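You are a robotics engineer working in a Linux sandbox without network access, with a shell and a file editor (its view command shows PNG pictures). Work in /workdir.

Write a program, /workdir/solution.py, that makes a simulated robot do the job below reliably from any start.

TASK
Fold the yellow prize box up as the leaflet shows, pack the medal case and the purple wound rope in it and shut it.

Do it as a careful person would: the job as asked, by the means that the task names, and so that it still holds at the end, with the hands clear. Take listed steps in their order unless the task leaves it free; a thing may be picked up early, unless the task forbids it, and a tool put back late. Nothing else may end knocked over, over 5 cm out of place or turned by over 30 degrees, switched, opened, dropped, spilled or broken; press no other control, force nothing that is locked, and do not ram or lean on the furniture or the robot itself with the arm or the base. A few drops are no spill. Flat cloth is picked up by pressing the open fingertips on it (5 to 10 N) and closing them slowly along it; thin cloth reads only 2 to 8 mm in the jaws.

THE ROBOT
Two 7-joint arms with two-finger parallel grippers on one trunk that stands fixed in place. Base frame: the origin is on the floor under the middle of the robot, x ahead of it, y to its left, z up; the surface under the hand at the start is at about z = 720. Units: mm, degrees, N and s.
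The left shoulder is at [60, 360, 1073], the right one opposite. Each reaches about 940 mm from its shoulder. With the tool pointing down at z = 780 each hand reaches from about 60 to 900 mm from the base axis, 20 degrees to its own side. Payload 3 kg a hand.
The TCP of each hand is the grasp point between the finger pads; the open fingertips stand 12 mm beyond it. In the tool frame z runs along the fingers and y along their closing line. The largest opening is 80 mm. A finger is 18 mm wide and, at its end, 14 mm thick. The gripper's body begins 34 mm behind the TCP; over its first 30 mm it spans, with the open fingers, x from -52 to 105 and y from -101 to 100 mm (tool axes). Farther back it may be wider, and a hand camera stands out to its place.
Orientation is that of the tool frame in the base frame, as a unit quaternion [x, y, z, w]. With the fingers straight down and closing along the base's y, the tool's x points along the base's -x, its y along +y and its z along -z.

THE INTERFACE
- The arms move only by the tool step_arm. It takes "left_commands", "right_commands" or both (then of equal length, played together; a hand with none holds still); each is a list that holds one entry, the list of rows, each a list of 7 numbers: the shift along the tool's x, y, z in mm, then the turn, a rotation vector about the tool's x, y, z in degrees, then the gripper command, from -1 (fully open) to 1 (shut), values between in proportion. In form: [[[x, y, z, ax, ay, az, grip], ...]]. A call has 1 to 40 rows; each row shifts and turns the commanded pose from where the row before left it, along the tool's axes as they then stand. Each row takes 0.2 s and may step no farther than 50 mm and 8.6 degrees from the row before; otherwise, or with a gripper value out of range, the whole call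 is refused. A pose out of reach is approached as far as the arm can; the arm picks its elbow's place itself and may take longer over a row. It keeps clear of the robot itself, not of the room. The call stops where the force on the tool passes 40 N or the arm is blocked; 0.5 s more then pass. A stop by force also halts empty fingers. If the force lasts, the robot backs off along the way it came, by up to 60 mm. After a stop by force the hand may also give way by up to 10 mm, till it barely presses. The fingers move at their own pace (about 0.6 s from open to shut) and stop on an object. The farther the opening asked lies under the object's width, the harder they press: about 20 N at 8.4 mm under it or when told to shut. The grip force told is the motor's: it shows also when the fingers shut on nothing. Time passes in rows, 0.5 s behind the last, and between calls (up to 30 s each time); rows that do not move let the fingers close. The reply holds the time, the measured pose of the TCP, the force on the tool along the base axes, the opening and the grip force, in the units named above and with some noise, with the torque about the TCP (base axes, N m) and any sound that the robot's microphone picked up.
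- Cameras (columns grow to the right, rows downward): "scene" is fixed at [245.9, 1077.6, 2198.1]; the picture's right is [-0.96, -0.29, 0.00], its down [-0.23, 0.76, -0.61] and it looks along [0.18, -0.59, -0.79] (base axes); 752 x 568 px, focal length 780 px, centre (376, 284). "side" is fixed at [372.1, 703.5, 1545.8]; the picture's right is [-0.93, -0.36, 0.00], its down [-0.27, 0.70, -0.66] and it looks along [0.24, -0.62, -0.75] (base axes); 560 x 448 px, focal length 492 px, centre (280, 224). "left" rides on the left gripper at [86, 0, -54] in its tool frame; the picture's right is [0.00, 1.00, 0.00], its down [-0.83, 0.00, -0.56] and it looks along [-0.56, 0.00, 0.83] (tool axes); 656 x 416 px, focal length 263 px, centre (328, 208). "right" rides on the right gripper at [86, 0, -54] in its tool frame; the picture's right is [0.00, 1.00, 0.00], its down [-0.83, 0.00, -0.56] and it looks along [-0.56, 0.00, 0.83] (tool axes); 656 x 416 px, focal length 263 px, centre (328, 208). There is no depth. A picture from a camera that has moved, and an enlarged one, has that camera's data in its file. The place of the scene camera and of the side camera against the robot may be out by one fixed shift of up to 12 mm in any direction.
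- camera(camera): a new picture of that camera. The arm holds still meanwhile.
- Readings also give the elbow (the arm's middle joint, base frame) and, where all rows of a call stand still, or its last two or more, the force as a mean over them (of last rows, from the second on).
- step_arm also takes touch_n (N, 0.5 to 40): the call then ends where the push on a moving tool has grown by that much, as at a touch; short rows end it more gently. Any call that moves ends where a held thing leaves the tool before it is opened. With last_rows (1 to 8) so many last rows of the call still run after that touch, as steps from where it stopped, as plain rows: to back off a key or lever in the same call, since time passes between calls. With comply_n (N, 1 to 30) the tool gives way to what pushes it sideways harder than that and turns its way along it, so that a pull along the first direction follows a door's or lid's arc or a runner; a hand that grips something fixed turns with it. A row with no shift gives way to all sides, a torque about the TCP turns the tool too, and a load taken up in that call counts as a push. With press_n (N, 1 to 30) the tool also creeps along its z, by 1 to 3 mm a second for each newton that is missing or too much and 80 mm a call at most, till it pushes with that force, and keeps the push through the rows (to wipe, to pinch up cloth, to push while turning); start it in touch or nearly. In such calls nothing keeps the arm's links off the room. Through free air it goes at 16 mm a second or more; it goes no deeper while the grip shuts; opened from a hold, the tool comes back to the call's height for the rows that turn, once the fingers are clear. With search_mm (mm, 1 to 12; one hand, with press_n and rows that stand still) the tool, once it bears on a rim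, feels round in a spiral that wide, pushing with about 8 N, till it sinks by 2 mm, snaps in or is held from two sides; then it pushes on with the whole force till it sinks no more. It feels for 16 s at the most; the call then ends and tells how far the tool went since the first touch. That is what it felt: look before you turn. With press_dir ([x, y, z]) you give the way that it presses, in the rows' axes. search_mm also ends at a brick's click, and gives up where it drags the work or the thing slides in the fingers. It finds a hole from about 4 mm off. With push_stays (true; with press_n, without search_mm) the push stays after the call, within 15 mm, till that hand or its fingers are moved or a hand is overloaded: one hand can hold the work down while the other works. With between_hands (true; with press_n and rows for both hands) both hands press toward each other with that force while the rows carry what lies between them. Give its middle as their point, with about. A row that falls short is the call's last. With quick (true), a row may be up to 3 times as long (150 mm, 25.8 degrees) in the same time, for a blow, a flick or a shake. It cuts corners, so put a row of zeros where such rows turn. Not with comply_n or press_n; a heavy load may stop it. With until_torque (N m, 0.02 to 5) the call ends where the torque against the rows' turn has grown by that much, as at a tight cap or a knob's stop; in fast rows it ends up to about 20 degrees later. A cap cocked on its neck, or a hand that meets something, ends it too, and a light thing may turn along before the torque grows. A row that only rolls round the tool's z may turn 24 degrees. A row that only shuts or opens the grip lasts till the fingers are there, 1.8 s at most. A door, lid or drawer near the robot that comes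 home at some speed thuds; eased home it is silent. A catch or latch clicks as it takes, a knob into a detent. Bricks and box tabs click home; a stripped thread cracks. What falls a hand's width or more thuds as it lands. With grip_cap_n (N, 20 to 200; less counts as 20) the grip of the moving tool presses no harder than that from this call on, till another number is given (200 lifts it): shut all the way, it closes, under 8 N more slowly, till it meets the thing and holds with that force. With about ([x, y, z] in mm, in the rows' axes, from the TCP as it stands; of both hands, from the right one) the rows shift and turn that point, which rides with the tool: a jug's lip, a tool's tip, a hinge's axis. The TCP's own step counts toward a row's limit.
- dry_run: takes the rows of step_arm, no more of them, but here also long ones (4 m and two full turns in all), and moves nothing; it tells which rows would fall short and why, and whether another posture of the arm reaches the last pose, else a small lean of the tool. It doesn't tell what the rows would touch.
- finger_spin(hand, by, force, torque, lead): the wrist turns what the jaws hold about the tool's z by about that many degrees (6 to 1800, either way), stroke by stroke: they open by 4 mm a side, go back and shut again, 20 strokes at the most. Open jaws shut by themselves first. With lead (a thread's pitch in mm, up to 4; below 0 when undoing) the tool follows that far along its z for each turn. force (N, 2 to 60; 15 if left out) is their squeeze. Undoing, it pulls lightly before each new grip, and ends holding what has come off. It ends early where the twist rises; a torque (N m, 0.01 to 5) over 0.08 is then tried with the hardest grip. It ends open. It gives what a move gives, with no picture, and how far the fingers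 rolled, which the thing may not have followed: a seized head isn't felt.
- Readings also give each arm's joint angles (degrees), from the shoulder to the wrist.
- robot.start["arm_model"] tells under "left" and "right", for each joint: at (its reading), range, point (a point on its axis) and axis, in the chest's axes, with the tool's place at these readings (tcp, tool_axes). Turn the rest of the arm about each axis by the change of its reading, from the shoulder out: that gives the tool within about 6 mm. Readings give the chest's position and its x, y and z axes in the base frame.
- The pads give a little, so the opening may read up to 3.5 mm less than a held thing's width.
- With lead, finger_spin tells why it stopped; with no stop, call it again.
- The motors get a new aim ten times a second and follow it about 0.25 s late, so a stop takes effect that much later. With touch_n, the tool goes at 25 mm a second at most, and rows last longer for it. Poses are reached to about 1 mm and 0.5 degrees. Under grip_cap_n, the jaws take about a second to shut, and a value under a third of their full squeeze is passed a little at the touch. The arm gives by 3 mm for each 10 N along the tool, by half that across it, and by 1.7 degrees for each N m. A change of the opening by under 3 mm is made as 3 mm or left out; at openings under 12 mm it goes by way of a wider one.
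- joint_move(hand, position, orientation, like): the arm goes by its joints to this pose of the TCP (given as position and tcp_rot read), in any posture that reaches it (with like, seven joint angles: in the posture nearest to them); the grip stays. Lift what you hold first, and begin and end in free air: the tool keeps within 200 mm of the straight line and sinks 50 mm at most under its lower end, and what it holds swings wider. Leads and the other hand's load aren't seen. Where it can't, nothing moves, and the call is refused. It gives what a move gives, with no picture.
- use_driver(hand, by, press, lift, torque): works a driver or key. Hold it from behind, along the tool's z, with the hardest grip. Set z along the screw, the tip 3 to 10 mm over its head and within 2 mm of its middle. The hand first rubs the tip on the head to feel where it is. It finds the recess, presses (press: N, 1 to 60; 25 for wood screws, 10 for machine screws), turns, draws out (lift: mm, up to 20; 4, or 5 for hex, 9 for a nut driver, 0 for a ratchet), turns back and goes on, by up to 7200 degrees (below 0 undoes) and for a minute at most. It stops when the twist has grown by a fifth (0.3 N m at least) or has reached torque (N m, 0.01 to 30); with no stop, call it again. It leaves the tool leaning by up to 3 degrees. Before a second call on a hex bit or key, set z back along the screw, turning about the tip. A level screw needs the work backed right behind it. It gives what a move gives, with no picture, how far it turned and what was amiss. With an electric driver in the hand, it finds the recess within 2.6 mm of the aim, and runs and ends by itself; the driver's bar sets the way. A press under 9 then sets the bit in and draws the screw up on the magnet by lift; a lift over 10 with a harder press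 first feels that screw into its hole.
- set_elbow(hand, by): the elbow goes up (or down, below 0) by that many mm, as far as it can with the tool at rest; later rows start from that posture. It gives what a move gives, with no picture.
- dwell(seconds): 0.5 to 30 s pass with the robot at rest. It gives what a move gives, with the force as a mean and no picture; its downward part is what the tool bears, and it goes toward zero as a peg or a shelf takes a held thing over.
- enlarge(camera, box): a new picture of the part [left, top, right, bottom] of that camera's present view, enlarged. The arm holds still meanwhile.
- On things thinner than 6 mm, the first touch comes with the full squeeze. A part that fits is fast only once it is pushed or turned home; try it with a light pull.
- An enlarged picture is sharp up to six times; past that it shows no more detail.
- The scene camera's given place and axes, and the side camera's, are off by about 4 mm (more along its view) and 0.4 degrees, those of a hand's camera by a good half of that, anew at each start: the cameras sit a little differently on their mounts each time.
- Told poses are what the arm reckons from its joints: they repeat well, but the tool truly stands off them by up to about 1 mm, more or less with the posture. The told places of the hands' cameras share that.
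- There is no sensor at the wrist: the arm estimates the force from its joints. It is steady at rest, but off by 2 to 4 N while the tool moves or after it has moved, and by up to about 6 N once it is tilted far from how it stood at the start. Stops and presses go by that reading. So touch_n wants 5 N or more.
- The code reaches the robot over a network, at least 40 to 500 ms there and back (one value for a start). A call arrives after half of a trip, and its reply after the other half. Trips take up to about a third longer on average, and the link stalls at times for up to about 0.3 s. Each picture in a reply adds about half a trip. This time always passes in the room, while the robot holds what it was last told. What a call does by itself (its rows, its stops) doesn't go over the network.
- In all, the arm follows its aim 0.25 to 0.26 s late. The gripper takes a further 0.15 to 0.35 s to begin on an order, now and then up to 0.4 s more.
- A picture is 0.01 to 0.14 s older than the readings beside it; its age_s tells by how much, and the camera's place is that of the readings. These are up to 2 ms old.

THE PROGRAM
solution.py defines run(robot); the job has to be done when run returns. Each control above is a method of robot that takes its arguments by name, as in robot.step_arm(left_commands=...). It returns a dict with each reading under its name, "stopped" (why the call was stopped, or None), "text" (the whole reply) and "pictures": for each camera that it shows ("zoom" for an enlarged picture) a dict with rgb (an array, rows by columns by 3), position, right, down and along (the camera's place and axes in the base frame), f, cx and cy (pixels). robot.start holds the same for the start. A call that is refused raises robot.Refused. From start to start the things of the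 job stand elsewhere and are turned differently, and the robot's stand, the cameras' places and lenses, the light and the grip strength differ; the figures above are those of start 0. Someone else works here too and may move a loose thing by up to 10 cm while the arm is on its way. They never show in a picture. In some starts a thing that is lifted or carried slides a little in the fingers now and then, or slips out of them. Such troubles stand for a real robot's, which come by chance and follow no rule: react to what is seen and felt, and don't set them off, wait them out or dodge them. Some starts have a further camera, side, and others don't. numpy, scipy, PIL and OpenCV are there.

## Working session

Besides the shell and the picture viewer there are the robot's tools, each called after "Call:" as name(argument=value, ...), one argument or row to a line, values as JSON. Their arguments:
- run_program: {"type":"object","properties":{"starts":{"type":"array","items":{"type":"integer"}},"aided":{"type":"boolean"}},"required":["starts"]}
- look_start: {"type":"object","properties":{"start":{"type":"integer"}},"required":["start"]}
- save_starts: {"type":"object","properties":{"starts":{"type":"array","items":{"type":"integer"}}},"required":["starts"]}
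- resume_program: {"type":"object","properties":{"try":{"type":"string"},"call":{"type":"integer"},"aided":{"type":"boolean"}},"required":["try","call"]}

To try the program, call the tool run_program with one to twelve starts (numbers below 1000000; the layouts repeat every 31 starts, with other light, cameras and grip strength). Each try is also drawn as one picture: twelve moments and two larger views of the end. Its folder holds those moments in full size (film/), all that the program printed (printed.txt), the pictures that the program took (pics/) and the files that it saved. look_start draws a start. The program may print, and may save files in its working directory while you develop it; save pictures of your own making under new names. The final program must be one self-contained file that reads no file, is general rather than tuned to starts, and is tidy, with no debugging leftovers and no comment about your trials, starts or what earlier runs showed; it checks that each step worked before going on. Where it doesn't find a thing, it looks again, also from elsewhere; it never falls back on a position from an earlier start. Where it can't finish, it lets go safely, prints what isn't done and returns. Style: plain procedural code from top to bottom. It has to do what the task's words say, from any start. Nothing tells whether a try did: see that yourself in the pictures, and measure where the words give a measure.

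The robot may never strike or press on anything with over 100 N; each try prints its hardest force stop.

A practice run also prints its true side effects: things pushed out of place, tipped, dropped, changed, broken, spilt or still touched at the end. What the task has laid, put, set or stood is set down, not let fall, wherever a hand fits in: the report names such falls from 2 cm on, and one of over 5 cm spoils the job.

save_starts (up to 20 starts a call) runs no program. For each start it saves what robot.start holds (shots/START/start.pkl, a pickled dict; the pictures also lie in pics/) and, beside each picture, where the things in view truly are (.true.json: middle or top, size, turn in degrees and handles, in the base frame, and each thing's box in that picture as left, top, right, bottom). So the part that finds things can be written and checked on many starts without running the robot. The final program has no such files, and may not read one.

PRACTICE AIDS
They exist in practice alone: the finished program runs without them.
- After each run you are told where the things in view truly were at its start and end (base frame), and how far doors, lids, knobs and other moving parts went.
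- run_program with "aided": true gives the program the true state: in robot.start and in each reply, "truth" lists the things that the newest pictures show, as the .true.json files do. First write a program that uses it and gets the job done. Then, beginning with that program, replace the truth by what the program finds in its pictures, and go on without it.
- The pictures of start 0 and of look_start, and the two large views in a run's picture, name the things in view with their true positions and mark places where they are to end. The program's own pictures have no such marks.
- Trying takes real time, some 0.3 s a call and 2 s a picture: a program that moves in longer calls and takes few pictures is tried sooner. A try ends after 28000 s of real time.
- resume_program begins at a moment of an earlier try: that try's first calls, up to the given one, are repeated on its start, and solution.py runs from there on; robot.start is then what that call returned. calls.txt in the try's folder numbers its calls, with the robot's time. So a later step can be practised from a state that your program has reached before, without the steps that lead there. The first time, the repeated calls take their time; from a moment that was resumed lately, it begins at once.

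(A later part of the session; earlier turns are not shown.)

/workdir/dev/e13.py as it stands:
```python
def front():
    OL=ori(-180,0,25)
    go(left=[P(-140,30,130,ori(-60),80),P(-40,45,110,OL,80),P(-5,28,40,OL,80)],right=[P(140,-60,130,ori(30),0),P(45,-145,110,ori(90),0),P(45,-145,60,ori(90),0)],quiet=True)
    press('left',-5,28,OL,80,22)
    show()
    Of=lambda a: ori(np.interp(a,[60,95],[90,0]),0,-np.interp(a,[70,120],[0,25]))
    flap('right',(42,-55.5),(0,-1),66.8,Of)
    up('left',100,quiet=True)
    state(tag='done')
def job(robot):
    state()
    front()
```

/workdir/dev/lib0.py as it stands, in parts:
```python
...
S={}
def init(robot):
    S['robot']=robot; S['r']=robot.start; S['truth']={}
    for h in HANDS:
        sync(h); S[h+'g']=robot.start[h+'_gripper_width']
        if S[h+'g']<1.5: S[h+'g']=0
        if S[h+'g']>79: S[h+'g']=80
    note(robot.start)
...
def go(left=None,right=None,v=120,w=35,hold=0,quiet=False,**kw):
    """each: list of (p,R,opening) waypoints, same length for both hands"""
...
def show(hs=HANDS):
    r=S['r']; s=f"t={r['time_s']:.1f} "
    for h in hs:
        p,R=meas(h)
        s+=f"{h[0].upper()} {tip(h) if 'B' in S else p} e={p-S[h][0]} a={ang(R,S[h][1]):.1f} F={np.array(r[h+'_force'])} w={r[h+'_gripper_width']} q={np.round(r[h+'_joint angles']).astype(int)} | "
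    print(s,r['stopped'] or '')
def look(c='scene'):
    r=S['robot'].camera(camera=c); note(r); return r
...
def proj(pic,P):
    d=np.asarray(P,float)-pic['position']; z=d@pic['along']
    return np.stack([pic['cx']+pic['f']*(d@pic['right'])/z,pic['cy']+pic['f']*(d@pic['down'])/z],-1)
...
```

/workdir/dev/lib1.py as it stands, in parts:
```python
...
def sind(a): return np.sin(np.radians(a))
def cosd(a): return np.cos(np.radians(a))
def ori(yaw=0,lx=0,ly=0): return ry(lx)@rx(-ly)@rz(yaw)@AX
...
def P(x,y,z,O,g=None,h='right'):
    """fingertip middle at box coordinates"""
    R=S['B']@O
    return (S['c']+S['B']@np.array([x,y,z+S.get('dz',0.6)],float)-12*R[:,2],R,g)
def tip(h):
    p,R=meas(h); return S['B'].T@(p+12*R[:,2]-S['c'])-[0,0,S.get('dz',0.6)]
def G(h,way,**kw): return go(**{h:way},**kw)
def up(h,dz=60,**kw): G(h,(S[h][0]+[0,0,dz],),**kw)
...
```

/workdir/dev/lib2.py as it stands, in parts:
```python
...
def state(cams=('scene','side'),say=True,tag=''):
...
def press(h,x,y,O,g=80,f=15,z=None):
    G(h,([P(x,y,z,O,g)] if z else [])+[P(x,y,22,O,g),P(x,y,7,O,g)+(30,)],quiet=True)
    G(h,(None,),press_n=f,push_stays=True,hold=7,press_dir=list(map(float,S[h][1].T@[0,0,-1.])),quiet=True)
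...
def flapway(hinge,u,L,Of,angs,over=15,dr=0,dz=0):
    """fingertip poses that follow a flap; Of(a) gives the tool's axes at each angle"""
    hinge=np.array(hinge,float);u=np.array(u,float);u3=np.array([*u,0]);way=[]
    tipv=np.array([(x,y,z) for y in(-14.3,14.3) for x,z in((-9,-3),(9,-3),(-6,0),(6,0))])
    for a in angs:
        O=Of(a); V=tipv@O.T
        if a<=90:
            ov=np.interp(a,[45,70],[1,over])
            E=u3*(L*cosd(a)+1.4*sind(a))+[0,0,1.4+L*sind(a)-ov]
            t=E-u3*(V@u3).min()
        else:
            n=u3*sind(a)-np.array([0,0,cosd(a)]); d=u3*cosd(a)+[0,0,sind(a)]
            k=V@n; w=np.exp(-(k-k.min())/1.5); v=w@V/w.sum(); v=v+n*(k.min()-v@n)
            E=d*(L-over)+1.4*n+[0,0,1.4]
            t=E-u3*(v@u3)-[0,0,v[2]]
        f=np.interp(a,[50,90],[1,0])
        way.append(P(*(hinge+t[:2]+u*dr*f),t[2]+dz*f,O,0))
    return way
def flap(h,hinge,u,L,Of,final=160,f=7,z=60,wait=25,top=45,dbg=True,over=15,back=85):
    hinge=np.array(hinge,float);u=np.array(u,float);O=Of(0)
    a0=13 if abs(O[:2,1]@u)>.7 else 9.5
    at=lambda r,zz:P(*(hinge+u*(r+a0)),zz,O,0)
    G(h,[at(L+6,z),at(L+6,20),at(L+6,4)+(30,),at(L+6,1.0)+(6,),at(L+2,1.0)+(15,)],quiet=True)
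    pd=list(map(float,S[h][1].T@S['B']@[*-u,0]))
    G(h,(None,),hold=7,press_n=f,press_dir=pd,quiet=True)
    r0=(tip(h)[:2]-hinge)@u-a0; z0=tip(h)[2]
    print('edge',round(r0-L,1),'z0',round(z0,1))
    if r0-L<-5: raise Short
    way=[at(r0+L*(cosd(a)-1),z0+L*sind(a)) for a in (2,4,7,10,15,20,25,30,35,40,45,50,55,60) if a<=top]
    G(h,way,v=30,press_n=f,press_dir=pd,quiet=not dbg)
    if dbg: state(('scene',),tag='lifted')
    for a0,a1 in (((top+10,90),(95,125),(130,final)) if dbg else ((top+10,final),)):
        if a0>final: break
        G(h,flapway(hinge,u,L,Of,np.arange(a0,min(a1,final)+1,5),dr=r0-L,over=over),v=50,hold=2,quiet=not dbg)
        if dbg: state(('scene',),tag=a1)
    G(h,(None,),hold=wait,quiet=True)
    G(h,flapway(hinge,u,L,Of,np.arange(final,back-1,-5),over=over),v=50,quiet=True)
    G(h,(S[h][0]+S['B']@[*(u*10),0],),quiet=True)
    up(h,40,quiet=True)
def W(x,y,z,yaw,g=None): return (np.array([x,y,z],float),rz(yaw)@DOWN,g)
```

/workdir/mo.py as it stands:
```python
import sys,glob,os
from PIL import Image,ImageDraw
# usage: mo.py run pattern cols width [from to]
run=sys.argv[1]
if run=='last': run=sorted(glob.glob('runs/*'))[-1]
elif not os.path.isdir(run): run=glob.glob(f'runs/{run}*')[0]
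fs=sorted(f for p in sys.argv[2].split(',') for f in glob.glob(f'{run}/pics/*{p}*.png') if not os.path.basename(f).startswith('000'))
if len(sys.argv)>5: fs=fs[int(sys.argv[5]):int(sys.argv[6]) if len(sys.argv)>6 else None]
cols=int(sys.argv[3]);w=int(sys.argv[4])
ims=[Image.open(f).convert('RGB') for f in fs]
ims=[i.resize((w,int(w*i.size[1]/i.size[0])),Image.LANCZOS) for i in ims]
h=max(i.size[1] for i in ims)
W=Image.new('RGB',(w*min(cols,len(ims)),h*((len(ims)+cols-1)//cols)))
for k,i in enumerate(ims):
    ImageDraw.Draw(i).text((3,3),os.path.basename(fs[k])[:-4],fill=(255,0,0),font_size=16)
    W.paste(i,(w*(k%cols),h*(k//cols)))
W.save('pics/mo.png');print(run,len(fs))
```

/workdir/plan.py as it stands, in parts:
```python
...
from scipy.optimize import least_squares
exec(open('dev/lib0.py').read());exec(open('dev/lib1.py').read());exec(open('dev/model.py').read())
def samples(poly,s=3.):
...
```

Call:
resume_program(
  try="runs/022_start18",
  call=20,
  aided=true,
)

```text
start 18: the program ran to its end; ended at 51 s after 10 calls; force stops 1, the hardest at 40 N; side effects: prize box is still touched; picture: runs/023_start18/film.png
truly, at the start (base frame, mm): yellow prize box middle [506.0, 49.0, 721.0], turned -82.0 degrees; medal case middle [592.0, -296.0, 728.0], turned 169.0 degrees; yellow prize box inside top [510.0, 50.0, 723.0], turned -82.0 degrees; purple wound rope middle [644.0, 465.0, 736.0], turned -83.0 degrees; yellow prize box right inner wall middle [534.0, -159.0, 721.0], turned to 0.0 degrees (shut 90.0, open 0.0); yellow prize box right wall top middle [529.0, -123.0, 721.0], turned to 0.0 degrees (shut 90.0, open 0.0); yellow prize box right outer wall middle [524.0, -86.0, 721.0], turned to -0.0 degrees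 (shut 90.0, open 0.0); yellow prize box right front ear middle [436.0, -86.0, 721.0], turned to -0.0 degrees (shut 90.0, open 0.0); yellow prize box right back ear middle [609.0, -63.0, 721.0], turned to 0.0 degrees (shut 90.0, open 0.0); yellow prize box left inner wall middle [479.0, 258.0, 721.0], turned to 0.0 degrees (shut 90.0, open 0.0); yellow prize box left wall top middle [484.0, 222.0, 721.0], turned to 0.0 degrees (shut 90.0, open 0.0); yellow prize box right lid wing middle [696.0, -43.0, 721.0], turned to 0.0 degrees (shut 90.0, open 0.0); yellow prize box left back ear middle [577.0, 184.0, 721.0], turned to 0.0 degrees (shut 90.0, open 0.0); yellow prize box left outer wall middle [488.0, 185.0, 721.0], turned to -0.0 degrees (shut 90.0, open 0.0); yellow prize box front wall middle [418.0, 38.0, 721.0], turned to 0.0 degrees (shut 90.0, open 0.0); yellow prize box left lid wing middle [666.0, 188.0, 721.0], turned to 0.0 degrees (shut 90.0, open 0.0)
truly, at the end (base frame, mm): yellow prize box middle [482.0, 11.0, 721.0], turned -45.0 degrees; medal case middle [592.0, -296.0, 728.0], turned 169.0 degrees; yellow prize box inside top [485.0, 14.0, 723.0], turned -45.0 degrees; purple wound rope middle [644.0, 465.0, 736.0], turned -83.0 degrees; yellow prize box back wall middle [545.0, 74.0, 722.0], turned to 0.0 degrees (shut 90.0, open 0.0); yellow prize box front wall middle [419.0, -51.0, 722.0], turned to 1.1 degrees (shut 90.0, open 0.0); yellow prize box right front ear middle [508.0, -139.0, 722.0], turned to 0.1 degrees (shut 90.0, open 0.0); yellow prize box left back ear middle [456.0, 162.0, 722.0], turned to 0.0 degrees (shut 90.0, open 0.0); yellow prize box left outer wall middle [385.0, 108.0, 722.0], turned to 0.5 degrees (shut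 90.0, open 0.0); yellow prize box right back ear middle [632.0, -15.0, 722.0], turned to 0.1 degrees (shut 90.0, open 0.0); yellow prize box lid middle [607.0, 136.0, 722.0], turned to -0.0 degrees (shut 90.0, open 0.0); yellow prize box right outer wall middle [579.0, -85.0, 722.0], turned to 0.3 degrees (shut 90.0, open 0.0); yellow prize box left front ear middle [332.0, 38.0, 722.0], turned to 0.0 degrees (shut 90.0, open 0.0); yellow prize box left wall top middle [359.0, 134.0, 722.0], turned to 0.4 degrees (shut 90.0, open 0.0); yellow prize box right wall top middle [605.0, -112.0, 722.0], turned to 0.5 degrees (shut 90.0, open 0.0); yellow prize box left lid wing middle [524.0, 219.0, 722.0], turned to 0.0 degrees (shut 90.0, open 0.0)
truly, parts that move: yellow prize box right inner wall turns from 90 (shut) to 0 (open) degrees: 0 at the start, 0 to 0 on the way, -0 at the end; yellow prize box right wall top turns from 90 (shut) to 0 (open) degrees: 0 at the start, 0 to 0.6 on the way, 0.5 at the end; yellow prize box right outer wall turns from 90 (shut) to 0 (open) degrees: -0 at the start, -0 to 0.3 on the way, 0.3 at the end; yellow prize box right front ear turns from 90 (shut) to 0 (open) degrees: -0 at the start, -0 to 0.1 on the way, 0.1 at the end; yellow prize box right back ear turns from 90 (shut) to 0 (open) degrees: 0 at the start, 0 to 0.1 on the way, 0.1 at the end; yellow prize box left inner wall turns from 90 (shut) to 0 (open) degrees: 0 at the start, 0 to 0 on the way, -0 at the end; yellow prize box left wall top turns from 90 (shut) to 0 (open) degrees: 0 at the start, 0 to 0.5 on the way, 0.4 at the end; yellow prize box right lid wing turns from 90 (shut) to 0 (open) degrees: 0 at the start, 0 to 0 on the way, 0 at the end
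 [] t=31 box [480.5  11. ] -45.1 tilt 0 topR=1
t=42.4 L [-4.6 28.   6.9] e=[0. 0. 0.] a=0.0 F=[-6.3  3.  23.3] w=79.8 q=[  36   39   -4  117   45   40 -141] | R [  45.  -145.    61.3] e=[-0.  -0.   1.3] a=0.4 F=[ 0.4  0.8 -0.4] w=0.0 q=[  8  17  21 150 -25  15 -83] |  
edge -0.8 z0 2.0
t=50.1 R [  41.9 -125.1   36.7] e=[ -7.3  -7.2 -12.5] a=0.5 F=[-0.1  1.6 -1.1] w=0.0 q=[ 12  24  18 145 -30  14 -78] |  stopped in row 10 (left hand): the force on the tool passed its limit at 40 N (the readings are from after the stop); the commanded pose is now the measured one
STOP stopped in row 10 (left hand): the force on the tool passed its limit at 40 N (the reading
t=50.1 R [  41.9 -125.1   36.7] e=[0. 0. 0.] a=0.0 F=[-0.1  1.6 -1.1] w=0.0 q=[ 12  24  18 145 -30  14 -78] |  stopped in row 10 (left hand): the force on the tool passed its limit at 40 N (the readings are from after the stop); the commanded pose is now the measured one
 [FAILED] t=50 box [482.   11.3] -45.0 tilt 0 front=1
```

```bash
cd /workdir && cat runs/023_start18/calls.txt | tail -12 | tr '\n' ';'; cat > dev/e14.py <<'EOF'
def job(robot):
    state()
    OL=ori(-180,0,25)
    go(left=[P(-140,30,130,ori(-60),80),P(-40,45,110,OL,80),P(-5,28,40,OL,80)],right=[P(140,-60,130,ori(30),0),P(45,-145,110,ori(90),0),P(45,-145,60,ori(90),0)],quiet=True)
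    press('left',-5,28,OL,80,18)
    h='right';hinge=np.array([42,-55.5]);u=np.array([0,-1.]);L=66.8;O=ori(90);f=8
    at=lambda r,zz:P(*(hinge+u*(r+13)),zz,O,0)
    G(h,[at(L+6,20),at(L+6,4)+(30,),at(L+6,1.0)+(6,),at(L+2,1.0)+(15,)],quiet=True)
    show()
    pd=list(map(float,S[h][1].T@S['B']@[*-u,0]))
    G(h,(None,),hold=7,press_n=f,press_dir=pd,quiet=True)
    show()
    for dz in (0,2,2,3,4,5,6):
        if dz: G(h,(S[h][0]+[0,0,dz],),v=15,hold=2,press_n=f,press_dir=pd,quiet=True)
        pic=look('right')['pictures']['right']; u0,v0=proj(pic,P(*tip(h),O)[0]+12*S[h][1][:,2])
        r=robot.enlarge(camera='right',box=[int(u0-110),int(v0-70),int(u0+110),int(v0+70)]); 
        print(tip('right'),S['r']['right_force'],tip('left'),S['r']['left_force'],S['truth']['front wall']['now'],S['truth'].get('back wall',{}).get('now'),S['truth']['yellow prize box']['tilt'])
EOF
./m dev/e14.py
```

```text
19 30.2 s step_arm;20 31.2 s step_arm;21 31.4 s camera;22 31.6 s camera;23 38.6 s step_arm;24 40.1 s step_arm;25 42.4 s step_arm;26 45.2 s step_arm;27 47.5 s step_arm;28 50.1 s step_arm;29 50.3 s camera;30 50.5 s camera;
```

Call:
resume_program(
  try="runs/022_start18",
  call=20,
  aided=true,
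)

```text
start 18: the program ran to its end; ended at 48 s after 9 calls; force stops 1, the hardest at 40 N; side effects: prize box is still touched; picture: runs/024_start18/film.png
truly, at the start (base frame, mm): yellow prize box middle [506.0, 49.0, 721.0], turned -82.0 degrees; medal case middle [592.0, -296.0, 728.0], turned 169.0 degrees; yellow prize box inside top [510.0, 50.0, 723.0], turned -82.0 degrees; purple wound rope middle [644.0, 465.0, 736.0], turned -83.0 degrees; yellow prize box right inner wall middle [534.0, -159.0, 721.0], turned to 0.0 degrees (shut 90.0, open 0.0); yellow prize box right wall top middle [529.0, -123.0, 721.0], turned to 0.0 degrees (shut 90.0, open 0.0); yellow prize box right outer wall middle [524.0, -86.0, 721.0], turned to -0.0 degrees (shut 90.0, open 0.0); yellow prize box right front ear middle [436.0, -86.0, 721.0], turned to -0.0 degrees (shut 90.0, open 0.0); yellow prize box right back ear middle [609.0, -63.0, 721.0], turned to 0.0 degrees (shut 90.0, open 0.0); yellow prize box left inner wall middle [479.0, 258.0, 721.0], turned to 0.0 degrees (shut 90.0, open 0.0); yellow prize box left wall top middle [484.0, 222.0, 721.0], turned to 0.0 degrees (shut 90.0, open 0.0); yellow prize box right lid wing middle [696.0, -43.0, 721.0], turned to 0.0 degrees (shut 90.0, open 0.0); yellow prize box left back ear middle [577.0, 184.0, 721.0], turned to 0.0 degrees (shut 90.0, open 0.0); yellow prize box left outer wall middle [488.0, 185.0, 721.0], turned to -0.0 degrees (shut 90.0, open 0.0); yellow prize box front wall middle [418.0, 38.0, 721.0], turned to 0.0 degrees (shut 90.0, open 0.0); yellow prize box left lid wing middle [666.0, 188.0, 721.0], turned to 0.0 degrees (shut 90.0, open 0.0)
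truly, at the end (base frame, mm): yellow prize box middle [482.0, 12.0, 721.0], turned -45.0 degrees; medal case middle [592.0, -296.0, 728.0], turned 169.0 degrees; yellow prize box inside top [485.0, 15.0, 723.0], turned -45.0 degrees; purple wound rope middle [644.0, 465.0, 736.0], turned -83.0 degrees; yellow prize box back wall middle [546.0, 75.0, 721.0], turned to -0.0 degrees (shut 90.0, open 0.0); yellow prize box front wall middle [420.0, -50.0, 722.0], turned to 0.0 degrees (shut 90.0, open 0.0); yellow prize box right front ear middle [508.0, -138.0, 722.0], turned to 0.0 degrees (shut 90.0, open 0.0); yellow prize box left back ear middle [456.0, 162.0, 722.0], turned to 0.0 degrees (shut 90.0, open 0.0); yellow prize box left outer wall middle [386.0, 109.0, 722.0], turned to 0.0 degrees (shut 90.0, open 0.0); yellow prize box right back ear middle [632.0, -14.0, 722.0], turned to 0.1 degrees (shut 90.0, open 0.0); yellow prize box lid middle [607.0, 137.0, 721.0], turned to 0.0 degrees (shut 90.0, open 0.0); yellow prize box right outer wall middle [579.0, -85.0, 722.0], turned to 0.0 degrees (shut 90.0, open 0.0); yellow prize box left front ear middle [332.0, 39.0, 722.0], turned to 0.1 degrees (shut 90.0, open 0.0); yellow prize box left wall top middle [360.0, 135.0, 722.0], turned to 0.5 degrees (shut 90.0, open 0.0); yellow prize box right wall top middle [605.0, -111.0, 722.0], turned to 0.5 degrees (shut 90.0, open 0.0); yellow prize box left lid wing middle [525.0, 220.0, 722.0], turned to 0.0 degrees (shut 90.0, open 0.0)
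truly, parts that move: yellow prize box right inner wall turns from 90 (shut) to 0 (open) degrees: 0 at the start, 0 to 0 on the way, -0 at the end; yellow prize box right wall top turns from 90 (shut) to 0 (open) degrees: 0 at the start, 0 to 0.6 on the way, 0.5 at the end; yellow prize box right outer wall turns from 90 (shut) to 0 (open) degrees: -0 at the start, -0 to -0 on the way, 0 at the end; yellow prize box right front ear turns from 90 (shut) to 0 (open) degrees: -0 at the start, -0 to -0 on the way, 0 at the end; yellow prize box right back ear turns from 90 (shut) to 0 (open) degrees: 0 at the start, 0 to 0.1 on the way, 0.1 at the end; yellow prize box left inner wall turns from 90 (shut) to 0 (open) degrees: 0 at the start, 0 to 0 on the way, -0 at the end; yellow prize box left wall top turns from 90 (shut) to 0 (open) degrees: 0 at the start, 0 to 0.5 on the way, 0.5 at the end; yellow prize box right lid wing turns from 90 (shut) to 0 (open) degrees: 0 at the start, 0 to 0 on the way, 0 at the end
 [] t=31 box [480.5  11. ] -45.1 tilt 0 topR=1
t=45.0 L [-4.5 28.   6.9] e=[0.1 0.  0. ] a=0.2 F=[-4.5  1.9 18. ] w=79.8 q=[  35   38   -3  117   44   39 -141] | R [  42.4 -137.1    1.6] e=[ 0.4 -0.1  0.6] a=0.2 F=[-1.2 -0.9  0. ] w=0.0 q=[ 18  29  10 144 -34   9 -74] |  
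STOP stopped in row 7 (left hand): the force on the tool passed its limit at 40 N (the readings
t=47.1 R [  42.5 -133.5    2.2] e=[0. 0. 0.] a=0.0 F=[ 1.3  1.5 -0.5] w=0.0 q=[ 17  29  11 144 -34  10 -74] |  stopped in row 7 (left hand): the force on the tool passed its limit at 40 N (the readings are from after the stop); the commanded pose is now the measured one
 [FAILED] t=47 box [482.3  12.2] -45.1 tilt 0
```

```bash
cd /workdir && python3 mo.py last zoom 3 600
```

```text
Traceback (most recent call last):
  File "/workdir/mo.py", line 12, in <module>
    h=max(i.size[1] for i in ims)
ValueError: max() iterable argument is empty
```

View /workdir/pics/mo.png

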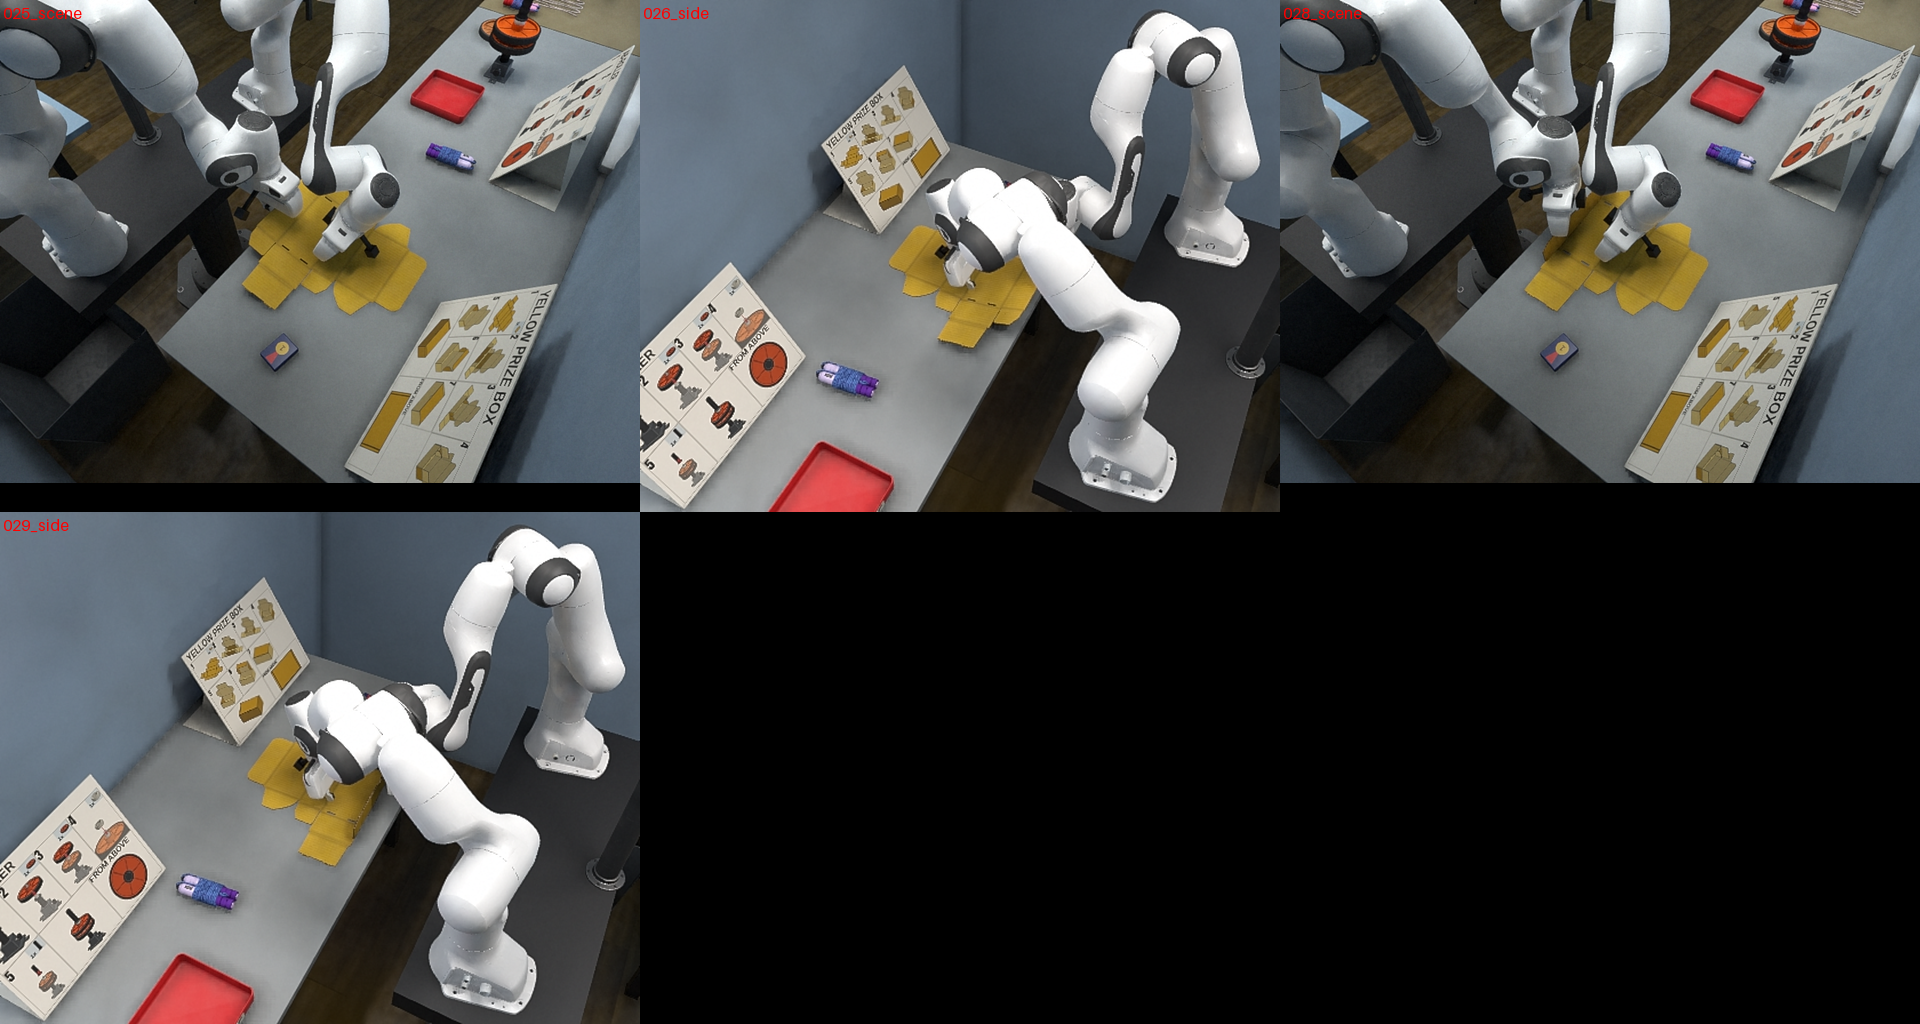

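```bash
cd /workdir && cat >> dev/lib2.py <<'EOF'
def lowest(O,g):
    """how far the lowest corner of the fingertips lies under their middle"""
    return -min((O@[x,y,0])[2] for x in(-8,8) for y in(-g/2-13,g/2+13))
def hold(h,x,y,O,g=80,f=14,z=None,top=2.8):
    c=top+lowest(O,g)
    G(h,([P(x,y,z,O,g)] if z else [])+[P(x,y,c+18,O,g),P(x,y,c+3,O,g)+(30,),P(x,y,c-f/3.5,O,g)+(6,)],hold=2,quiet=True)
    print('hold',tip(h),S['r'][h+'_force'])
EOF
sed -i "s/press('left',-5,28,OL,80,18)/hold('left',-5,28,OL,80,14)/" dev/e14.py; ./m dev/e14.py
```

```text
(no output)
```

Call:
resume_program(
  try="runs/022_start18",
  call=20,
  aided=true,
)

```text
start 18: the program ran to its end; ended at 58 s after 26 calls; force stops 0; side effects: prize box is still touched; prize box front is still touched; picture: runs/025_start18/film.png
truly, at the start (base frame, mm): yellow prize box middle [506.0, 49.0, 721.0], turned -82.0 degrees; medal case middle [592.0, -296.0, 728.0], turned 169.0 degrees; yellow prize box inside top [510.0, 50.0, 723.0], turned -82.0 degrees; purple wound rope middle [644.0, 465.0, 736.0], turned -83.0 degrees; yellow prize box right inner wall middle [534.0, -159.0, 721.0], turned to 0.0 degrees (shut 90.0, open 0.0); yellow prize box right wall top middle [529.0, -123.0, 721.0], turned to 0.0 degrees (shut 90.0, open 0.0); yellow prize box right outer wall middle [524.0, -86.0, 721.0], turned to -0.0 degrees (shut 90.0, open 0.0); yellow prize box right front ear middle [436.0, -86.0, 721.0], turned to -0.0 degrees (shut 90.0, open 0.0); yellow prize box right back ear middle [609.0, -63.0, 721.0], turned to 0.0 degrees (shut 90.0, open 0.0); yellow prize box left inner wall middle [479.0, 258.0, 721.0], turned to 0.0 degrees (shut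 90.0, open 0.0); yellow prize box left wall top middle [484.0, 222.0, 721.0], turned to 0.0 degrees (shut 90.0, open 0.0); yellow prize box right lid wing middle [696.0, -43.0, 721.0], turned to 0.0 degrees (shut 90.0, open 0.0); yellow prize box left back ear middle [577.0, 184.0, 721.0], turned to 0.0 degrees (shut 90.0, open 0.0); yellow prize box left outer wall middle [488.0, 185.0, 721.0], turned to -0.0 degrees (shut 90.0, open 0.0); yellow prize box front wall middle [418.0, 38.0, 721.0], turned to 0.0 degrees (shut 90.0, open 0.0); yellow prize box left lid wing middle [666.0, 188.0, 721.0], turned to 0.0 degrees (shut 90.0, open 0.0)
truly, at the end (base frame, mm): yellow prize box middle [484.0, 14.0, 724.0], turned -44.0 degrees; medal case middle [592.0, -296.0, 728.0], turned 169.0 degrees; yellow prize box inside top [487.0, 17.0, 726.0], turned -44.0 degrees; purple wound rope middle [644.0, 465.0, 736.0], turned -83.0 degrees; yellow prize box back wall middle [547.0, 77.0, 721.0], turned to 2.9 degrees (shut 90.0, open 0.0); yellow prize box front wall middle [423.0, -49.0, 735.0], turned to 10.1 degrees (shut 90.0, open 0.0); yellow prize box right front ear middle [512.0, -135.0, 734.0], turned to 0.0 degrees (shut 90.0, open 0.0); yellow prize box left back ear middle [457.0, 164.0, 722.0], turned to 0.1 degrees (shut 90.0, open 0.0); yellow prize box left outer wall middle [386.0, 110.0, 724.0], turned to 0.2 degrees (shut 90.0, open 0.0); yellow prize box right back ear middle [634.0, -11.0, 722.0], turned to 0.1 degrees (shut 90.0, open 0.0); yellow prize box right outer wall middle [582.0, -82.0, 724.0], turned to 0.2 degrees (shut 90.0, open 0.0); yellow prize box lid middle [608.0, 140.0, 722.0], turned to -0.0 degrees (shut 90.0, open 0.0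); yellow prize box left front ear middle [334.0, 39.0, 734.0], turned to 0.1 degrees (shut 90.0, open 0.0); yellow prize box left wall top middle [360.0, 136.0, 725.0], turned to 0.5 degrees (shut 90.0, open 0.0); yellow prize box right wall top middle [608.0, -108.0, 725.0], turned to 0.5 degrees (shut 90.0, open 0.0); yellow prize box left lid wing middle [524.0, 222.0, 722.0], turned to 0.0 degrees (shut 90.0, open 0.0)
truly, parts that move: yellow prize box right inner wall turns from 90 (shut) to 0 (open) degrees: 0 at the start, 0 to 0 on the way, -0 at the end; yellow prize box right wall top turns from 90 (shut) to 0 (open) degrees: 0 at the start, 0 to 0.6 on the way, 0.5 at the end; yellow prize box right outer wall turns from 90 (shut) to 0 (open) degrees: -0 at the start, -0 to 0.2 on the way, 0.2 at the end; yellow prize box right front ear turns from 90 (shut) to 0 (open) degrees: -0 at the start, -0 to -0 on the way, 0 at the end; yellow prize box right back ear turns from 90 (shut) to 0 (open) degrees: 0 at the start, 0 to 0.1 on the way, 0.1 at the end; yellow prize box left inner wall turns from 90 (shut) to 0 (open) degrees: 0 at the start, 0 to 0 on the way, -0 at the end; yellow prize box left wall top turns from 90 (shut) to 0 (open) degrees: 0 at the start, 0 to 0.5 on the way, 0.5 at the end; yellow prize box right lid wing turns from 90 (shut) to 0 (open) degrees: 0 at the start, 0 to 0 on the way, 0 at the end
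 [] t=31 box [480.5  11. ] -45.1 tilt 0 topR=1
hold [-4.7 28.   7. ] [-2.5, 5.3, 12.1]
t=44.4 L [-4.5 28.   7. ] e=[ 0.3 -0.3  4.8] a=0.2 F=[-1.9  5.  11.2] w=79.8 q=[  36   38   -4  117   45   40 -141] | R [  42.3 -136.7    1.7] e=[0.6 0.2 0.7] a=0.4 F=[0.9 0.5 0.8] w=0.0 q=[ 18  29  10 144 -35   8 -74] |  
t=46.6 L [-4.  29.3  6.8] e=[1.6 0.2 4.6] a=0.3 F=[ 1.7  4.5 10.1] w=79.8 q=[  36   39   -4  117   45   40 -141] | R [  42.5 -133.1    1.8] e=[0. 0. 0.] a=0.0 F=[-2.4 -5.6  2.4] w=0.0 q=[ 18  29  10 144 -34   9 -74] |  
[  42.5 -133.1    1.8] [-2.4, -5.6, 2.4] [-4.  29.3  6.8] [1.7, 4.5, 10.1] -0.0 0.0 0
[  42.7 -131.8    2.9] [-2.7, -5.4, 0.5] [-4.4 30.1  7. ] [1.6, 3.9, 10.2] 1.0 0.0 0
[  43.1 -131.     4.2] [-3.6, -5.6, -0.7] [-4.3 30.5  7. ] [2.0, 4.0, 10.1] 2.1 0.0 0
[  43.3 -130.     7. ] [-2.9, -6.1, -0.8] [-4.4 30.7  6.9] [2.6, 4.9, 10.6] 4.6 0.0 0
[  43.3 -129.2   11.5] [-4.3, -5.8, -1.3] [-4.2 30.9  6.9] [2.7, 5.4, 10.9] 7.1 0.5 0
[  43.5 -128.4   16.2] [-3.0, -6.0, -1.1] [-4.2 31.1  7.2] [2.5, 5.8, 11.7] 8.9 1.4 1
[  43.2 -127.6   22.4] [-4.6, -5.4, -2.7] [-4.1 31.2  7.9] [2.1, 6.2, 13.1] 10.1 2.9 3
```

```bash
cd /workdir && python3 - <<'EOF'
s=open('dev/e13.py').read()
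s=s.replace("press('left',-5,28,OL,80,22)","hold('left',-5,18,OL,80,24)").replace("-5,28,","-5,18,").replace("66.8,Of)","66.8,Of,f=9)")
open('dev/e13.py','w').write(s)
s=open('dev/lib2.py').read()
s=s.replace("state(('scene',),tag='lifted')","show();state(('scene',),tag='lifted')").replace("if dbg: state(('scene',),tag=a1)","if dbg: show();state(('scene',),tag=a1)").replace("quiet=not dbg","quiet=True")
open('dev/lib2.py','w').write(s)
s=open('dev/lib0.py').read()
s=s.replace("""F={np.array(r[h+'_force'])} w={r[h+'_gripper_width']} q={np.round(r[h+'_joint angles']).astype(int)} | \"""","""F={S.get('B',np.eye(3)).T@r[h+'_force']} w={r[h+'_gripper_width']} | \"""").replace("e={p-S[h][0]}","e={S.get('B',np.eye(3)).T@(p-S[h][0])}")
open('dev/lib0.py','w').write(s)
EOF
./m dev/e13.py
```

```text
(no output)
```

Call:
resume_program(
  try="runs/022_start18",
  call=20,
  aided=true,
)

```text
start 18: the program ran to its end; ended at 76 s after 21 calls; force stops 0; side effects: none; picture: runs/026_start18/film.png
truly, at the start (base frame, mm): yellow prize box middle [506.0, 49.0, 721.0], turned -82.0 degrees; medal case middle [592.0, -296.0, 728.0], turned 169.0 degrees; yellow prize box inside top [510.0, 50.0, 723.0], turned -82.0 degrees; purple wound rope middle [644.0, 465.0, 736.0], turned -83.0 degrees; yellow prize box right inner wall middle [534.0, -159.0, 721.0], turned to 0.0 degrees (shut 90.0, open 0.0); yellow prize box right wall top middle [529.0, -123.0, 721.0], turned to 0.0 degrees (shut 90.0, open 0.0); yellow prize box right outer wall middle [524.0, -86.0, 721.0], turned to -0.0 degrees (shut 90.0, open 0.0); yellow prize box right front ear middle [436.0, -86.0, 721.0], turned to -0.0 degrees (shut 90.0, open 0.0); yellow prize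 box right back ear middle [609.0, -63.0, 721.0], turned to 0.0 degrees (shut 90.0, open 0.0); yellow prize box left inner wall middle [479.0, 258.0, 721.0], turned to 0.0 degrees (shut 90.0, open 0.0); yellow prize box left wall top middle [484.0, 222.0, 721.0], turned to 0.0 degrees (shut 90.0, open 0.0); yellow prize box right lid wing middle [696.0, -43.0, 721.0], turned to 0.0 degrees (shut 90.0, open 0.0); yellow prize box left back ear middle [577.0, 184.0, 721.0], turned to 0.0 degrees (shut 90.0, open 0.0); yellow prize box left outer wall middle [488.0, 185.0, 721.0], turned to -0.0 degrees (shut 90.0, open 0.0); yellow prize box front wall middle [418.0, 38.0, 721.0], turned to 0.0 degrees (shut 90.0, open 0.0); yellow prize box left lid wing middle [666.0, 188.0, 721.0], turned to 0.0 degrees (shut 90.0, open 0.0)
truly, at the end (base frame, mm): yellow prize box middle [482.0, 12.0, 722.0], turned -45.0 degrees; medal case middle [592.0, -296.0, 728.0], turned 169.0 degrees; yellow prize box inside top [485.0, 14.0, 723.0], turned -45.0 degrees; purple wound rope middle [644.0, 465.0, 736.0], turned -83.0 degrees; yellow prize box front wall middle [419.0, -51.0, 724.0], turned to 3.9 degrees (shut 90.0, open 0.0); yellow prize box back wall middle [545.0, 75.0, 722.0], turned to -0.0 degrees (shut 90.0, open 0.0); yellow prize box right front ear middle [508.0, -138.0, 724.0], turned to 0.0 degrees (shut 90.0, open 0.0); yellow prize box right outer wall middle [579.0, -85.0, 722.0], turned to 0.0 degrees (shut 90.0, open 0.0); yellow prize box left outer wall middle [385.0, 109.0, 722.0], turned to 0.1 degrees (shut 90.0, open 0.0); yellow prize box left back ear middle [456.0, 162.0, 722.0], turned to 0.0 degrees (shut 90.0, open 0.0); yellow prize box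 right back ear middle [632.0, -15.0, 722.0], turned to 0.1 degrees (shut 90.0, open 0.0); yellow prize box right wall top middle [605.0, -111.0, 722.0], turned to 0.5 degrees (shut 90.0, open 0.0); yellow prize box lid middle [607.0, 136.0, 722.0], turned to -0.0 degrees (shut 90.0, open 0.0); yellow prize box left front ear middle [332.0, 38.0, 724.0], turned to 0.0 degrees (shut 90.0, open 0.0); yellow prize box left wall top middle [359.0, 135.0, 722.0], turned to 0.4 degrees (shut 90.0, open 0.0); yellow prize box right inner wall middle [630.0, -137.0, 722.0], turned to -0.0 degrees (shut 90.0, open 0.0)
truly, parts that move: yellow prize box right inner wall turns from 90 (shut) to 0 (open) degrees: 0 at the start, 0 to 0 on the way, -0 at the end; yellow prize box right wall top turns from 90 (shut) to 0 (open) degrees: 0 at the start, 0 to 0.6 on the way, 0.5 at the end; yellow prize box right outer wall turns from 90 (shut) to 0 (open) degrees: -0 at the start, -0 to -0 on the way, 0 at the end; yellow prize box right front ear turns from 90 (shut) to 0 (open) degrees: -0 at the start, -0 to -0 on the way, 0 at the end; yellow prize box right back ear turns from 90 (shut) to 0 (open) degrees: 0 at the start, 0 to 0.1 on the way, 0.1 at the end; yellow prize box left inner wall turns from 90 (shut) to 0 (open) degrees: 0 at the start, 0 to 0 on the way, -0 at the end; yellow prize box left wall top turns from 90 (shut) to 0 (open) degrees: 0 at the start, 0 to 0.5 on the way, 0.4 at the end; yellow prize box right lid wing turns from 90 (shut) to 0 (open) degrees: 0 at the start, 0 to 0 on the way, 0 at the end
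 [] t=31 box [480.5  11. ] -45.1 tilt 0 topR=1
hold [-4.5 18.4  6.9] [-5.5, 3.7, 20.4]
t=42.3 L [-4.5 18.4  6.9] e=[0.5 0.4 7.6] a=0.1 F=[-6.5 -1.3 20.4] w=79.8 | R [  45.3 -145.    60.9] e=[0.2 0.  0.9] a=0.3 F=[ 0.1 -0.2  0.5] w=0.0 |  
edge -1.5 z0 1.9
t=50.3 L [-3.6 20.2  6.7] e=[1.4 2.1 7.4] a=0.3 F=[-4.5  3.3 19.1] w=79.8 | R [  42.4 -105.9   49.2] e=[0. 0. 0.] a=0.0 F=[ 0.4  0.2 -0.7] w=0.0 |  
 [lifted] t=50 box [482.1  11.9] -45.0 tilt 0 front=4
t=54.5 L [-4.  18.3  6.7] e=[1.5 2.  7.4] a=0.3 F=[-4.4  3.4 18.8] w=79.8 | R [ 41.  -67.6  53.7] e=[-1.   0.4  0.5] a=0.5 F=[ 0.8  0.1 -0.9] w=0.0 |  
 [90] t=54 box [482.1  11.8] -45.1 tilt 0 front=4
t=57.4 L [-4.  18.4  6.7] e=[1.5 2.1 7.4] a=0.3 F=[-4.   3.2 18.8] w=79.8 | R [ 41.1 -33.3  42.1] e=[-0.9 -0.3  0.9] a=0.4 F=[ 0.9 -0.1  0.7] w=0.0 |  
 [125] t=57 box [482.2  11.8] -45.1 tilt 0 front=4
t=60.2 L [-4.1 18.3  6.7] e=[1.5 2.  7.4] a=0.3 F=[-4.1  3.4 18.7] w=79.8 | R [40.8 -4.8 22. ] e=[-1.2  0.4  0.2] a=0.4 F=[-0.1  0.1  0.5] w=0.0 |  
 [160] t=60 box [482.2  11.8] -45.1 tilt 0 front=4
 [done] t=75 box [481.9  11.8] -45.1 tilt 0 front=4
```

```bash
cd /workdir && python3 - <<'EOF'
s=open('dev/lib2.py').read()
a=s.index('def flap(');b=s.index('def W(')
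s=s[:a]+'''def lifted(h,hinge,u,L,O,f,top,z=60):
    """drags the flap's edge up by friction; first a little, so that it stays off the table, then to the angle top"""
    hinge=np.array(hinge,float);u=np.array(u,float)
    at=lambda r,zz:P(*(hinge+u*(r+13)),zz,O,0)
    G(h,[at(L+5,z),at(L+5,20),at(L+5,3)+(30,)],quiet=True)
    G(h,at(L+5,-4)+(6,),touch_n=5,quiet=True)
    z0=tip(h)[2]
    pd=list(map(float,S[h][1].T@S['B']@[*-u,0]))
    G(h,[at(L+5,z0+.3),at(L+2,z0+.3)],v=15,quiet=True)
    G(h,(None,),hold=7,press_n=f,press_dir=pd,quiet=True)
    r0=(tip(h)[:2]-hinge)@u-13; print('touch',round(z0,1),'edge',round(r0-L,1),'z',round(tip(h)[2],1))
    if r0-L<-6: raise Short
    G(h,[at(r0+L*(cosd(a)-1),z0+L*sind(a)) for a in (2,4,7,10,14,18)],v=30,press_n=f,press_dir=pd,quiet=True)
    if S.get('dbg'): show();state(('scene',),tag='first')
    G(h,[at(L+4,z0+L*sind(18)),at(L+4,z0+2),at(L+1,z0+2)],v=30,quiet=True)
    if S.get('dbg'): state(('scene',),tag='rest')
    G(h,(None,),hold=6,press_n=f,press_dir=pd,quiet=True)
    r0=(tip(h)[:2]-hinge)@u-13; print('edge',round(r0-L,1),'z',round(tip(h)[2],1))
    G(h,[at(r0+L*(cosd(a)-cosd(6)),z0+2+L*(sind(a)-sind(6))) for a in range(10,top+1,5)],v=30,press_n=f,press_dir=pd,quiet=True)
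    if S.get('dbg'): show();state(('scene',),tag='lifted')
    return r0-L
def flap(h,hinge,u,L,Of,final=160,f=7,z=60,wait=25,top=45,over=15,back=85):
    hinge=np.array(hinge,float);u=np.array(u,float);dbg=S.get('dbg')
    dr=lifted(h,hinge,u,L,Of(0),f,top,z)
    for a0,a1 in (((top+10,90),(95,125),(130,final)) if dbg else ((top+10,final),)):
        if a0>final: break
        G(h,flapway(hinge,u,L,Of,np.arange(a0,min(a1,final)+1,5),dr=dr,over=over),v=50,hold=2,quiet=True)
        if dbg: show();state(('scene',),tag=a1)
    G(h,(None,),hold=wait,quiet=True)
    G(h,flapway(hinge,u,L,Of,np.arange(final,back-1,-5),over=over),v=50,quiet=True)
    G(h,(S[h][0]+S['B']@[*(u*10),0],),quiet=True)
    up(h,40,quiet=True)
'''+s[b:]
s=s.replace("np.interp(a,[45,70],[1,over])","np.interp(a,[45,70],[5,over])")
open('dev/lib2.py','w').write(s)
EOF
sed -i "s/^def job(robot):/def job(robot):\n    S['dbg']=1/" dev/e13.py; ./m dev/e13.py
```

```text
(no output)
```

Call:
resume_program(
  try="runs/022_start18",
  call=20,
  aided=true,
)

```text
start 18: the program ran to its end; ended at 50 s after 10 calls; force stops 0; side effects: prize box is still touched; prize box front is still touched; picture: runs/027_start18/film.png
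truly, at the start (base frame, mm): yellow prize box middle [506.0, 49.0, 721.0], turned -82.0 degrees; medal case middle [592.0, -296.0, 728.0], turned 169.0 degrees; yellow prize box inside top [510.0, 50.0, 723.0], turned -82.0 degrees; purple wound rope middle [644.0, 465.0, 736.0], turned -83.0 degrees; yellow prize box right inner wall middle [534.0, -159.0, 721.0], turned to 0.0 degrees (shut 90.0, open 0.0); yellow prize box right wall top middle [529.0, -123.0, 721.0], turned to 0.0 degrees (shut 90.0, open 0.0); yellow prize box right outer wall middle [524.0, -86.0, 721.0], turned to -0.0 degrees (shut 90.0, open 0.0); yellow prize box right front ear middle [436.0, -86.0, 721.0], turned to -0.0 degrees (shut 90.0, open 0.0); yellow prize box right back ear middle [609.0, -63.0, 721.0], turned to 0.0 degrees (shut 90.0, open 0.0); yellow prize box left inner wall middle [479.0, 258.0, 721.0], turned to 0.0 degrees (shut 90.0, open 0.0); yellow prize box left wall top middle [484.0, 222.0, 721.0], turned to 0.0 degrees (shut 90.0, open 0.0); yellow prize box right lid wing middle [696.0, -43.0, 721.0], turned to 0.0 degrees (shut 90.0, open 0.0); yellow prize box left back ear middle [577.0, 184.0, 721.0], turned to 0.0 degrees (shut 90.0, open 0.0); yellow prize box left outer wall middle [488.0, 185.0, 721.0], turned to -0.0 degrees (shut 90.0, open 0.0); yellow prize box front wall middle [418.0, 38.0, 721.0], turned to 0.0 degrees (shut 90.0, open 0.0); yellow prize box left lid wing middle [666.0, 188.0, 721.0], turned to 0.0 degrees (shut 90.0, open 0.0)
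truly, at the end (base frame, mm): yellow prize box middle [490.0, 20.0, 721.0], turned -44.0 degrees; medal case middle [592.0, -296.0, 728.0], turned 169.0 degrees; yellow prize box inside top [493.0, 23.0, 723.0], turned -44.0 degrees; purple wound rope middle [644.0, 465.0, 736.0], turned -83.0 degrees; yellow prize box front wall middle [428.0, -43.0, 722.0], turned to 0.0 degrees (shut 90.0, open 0.0); yellow prize box back wall middle [552.0, 84.0, 721.0], turned to -0.0 degrees (shut 90.0, open 0.0); yellow prize box right front ear middle [517.0, -129.0, 722.0], turned to 0.0 degrees (shut 90.0, open 0.0); yellow prize box left outer wall middle [392.0, 116.0, 721.0], turned to -0.0 degrees (shut 90.0, open 0.0); yellow prize box right outer wall middle [588.0, -75.0, 721.0], turned to 0.0 degrees (shut 90.0, open 0.0); yellow prize box left back ear middle [462.0, 170.0, 722.0], turned to 0.0 degrees (shut 90.0, open 0.0); yellow prize box right back ear middle [640.0, -4.0, 722.0], turned to 0.1 degrees (shut 90.0, open 0.0); yellow prize box left front ear middle [339.0, 45.0, 722.0], turned to 0.1 degrees (shut 90.0, open 0.0); yellow prize box lid middle [613.0, 146.0, 722.0], turned to 0.0 degrees (shut 90.0, open 0.0); yellow prize box left wall top middle [366.0, 142.0, 722.0], turned to 0.5 degrees (shut 90.0, open 0.0); yellow prize box right wall top middle [614.0, -101.0, 722.0], turned to 0.5 degrees (shut 90.0, open 0.0); yellow prize box left lid wing middle [530.0, 228.0, 722.0], turned to 0.0 degrees (shut 90.0, open 0.0)
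truly, parts that move: yellow prize box right inner wall turns from 90 (shut) to 0 (open) degrees: 0 at the start, 0 to 0 on the way, -0 at the end; yellow prize box right wall top turns from 90 (shut) to 0 (open) degrees: 0 at the start, 0 to 0.6 on the way, 0.5 at the end; yellow prize box right outer wall turns from 90 (shut) to 0 (open) degrees: -0 at the start, -0 to -0 on the way, 0 at the end; yellow prize box right front ear turns from 90 (shut) to 0 (open) degrees: -0 at the start, -0 to -0 on the way, 0 at the end; yellow prize box right back ear turns from 90 (shut) to 0 (open) degrees: 0 at the start, 0 to 0.1 on the way, 0.1 at the end; yellow prize box left inner wall turns from 90 (shut) to 0 (open) degrees: 0 at the start, 0 to 0 on the way, -0 at the end; yellow prize box left wall top turns from 90 (shut) to 0 (open) degrees: 0 at the start, 0 to 0.5 on the way, 0.5 at the end; yellow prize box right lid wing turns from 90 (shut) to 0 (open) degrees: 0 at the start, 0 to 0 on the way, 0 at the end
 [] t=31 box [480.5  11. ] -45.1 tilt 0 topR=1
hold [-4.5 18.   6.9] [-4.9, 3.5, 19.7]
t=42.3 L [-4.5 18.   6.9] e=[ 0.5 -0.1  7.6] a=0.2 F=[-5.9 -1.  19.7] w=79.8 | R [  45.2 -144.9   61.3] e=[0.1 0.1 1.3] a=0.4 F=[0.6 1.5 0. ] w=0.0 |  
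touch -0.1 edge -13.3 z 0.2
 [FAILED] t=49 box [489.8  20.4] -44.4 tilt 0
```

```bash
cd /workdir && cat > dev/e15.py <<'EOF'
def F(h): return S['B'].T@S['r'][h+'_force']
def shove(n=7):
    h='right';hinge=np.array([42,-55.5]);u=np.array([0,-1.]);L=66.8;O=ori(90)
    at=lambda r,zz:P(*(hinge+u*(r+13)),zz,O,0)
    G(h,[at(L+5,20),at(L+5,4)+(30,),at(L+5,.5)+(6,),at(L+1,.5)+(6,)],quiet=True,hold=3)
    print('  0',tip(h),F(h),tip('left'),F('left'))
    for d in range(1,n):
        G(h,at(L+1-2*d,.5),v=4,quiet=True,hold=4)
        print(' ',2*d-1,tip(h),F(h),tip('left'),F('left'))
    G(h,[at(L+5,.5),at(L+5,30)],quiet=True); up('left',25,quiet=True)
    state()
def job(robot):
    state(); S['lax']=1
    OL=ori(-180,0,25)
    go(left=[P(-140,30,130,ori(-60),80),P(-40,45,110,OL,80),P(-5,40,40,OL,80)],right=[P(140,-60,130,ori(30),0),P(45,-145,110,ori(90),0),P(45,-145,60,ori(90),0)],quiet=True)
    hold('left',-5,40,OL,80,24); shove()
    hold('left',-5,90,ori(-180),80,20); shove()
    hold('left',-5,90,ori(-135,-12,12),0,20); shove()
EOF
./m dev/e15.py
```

```text
(no output)
```

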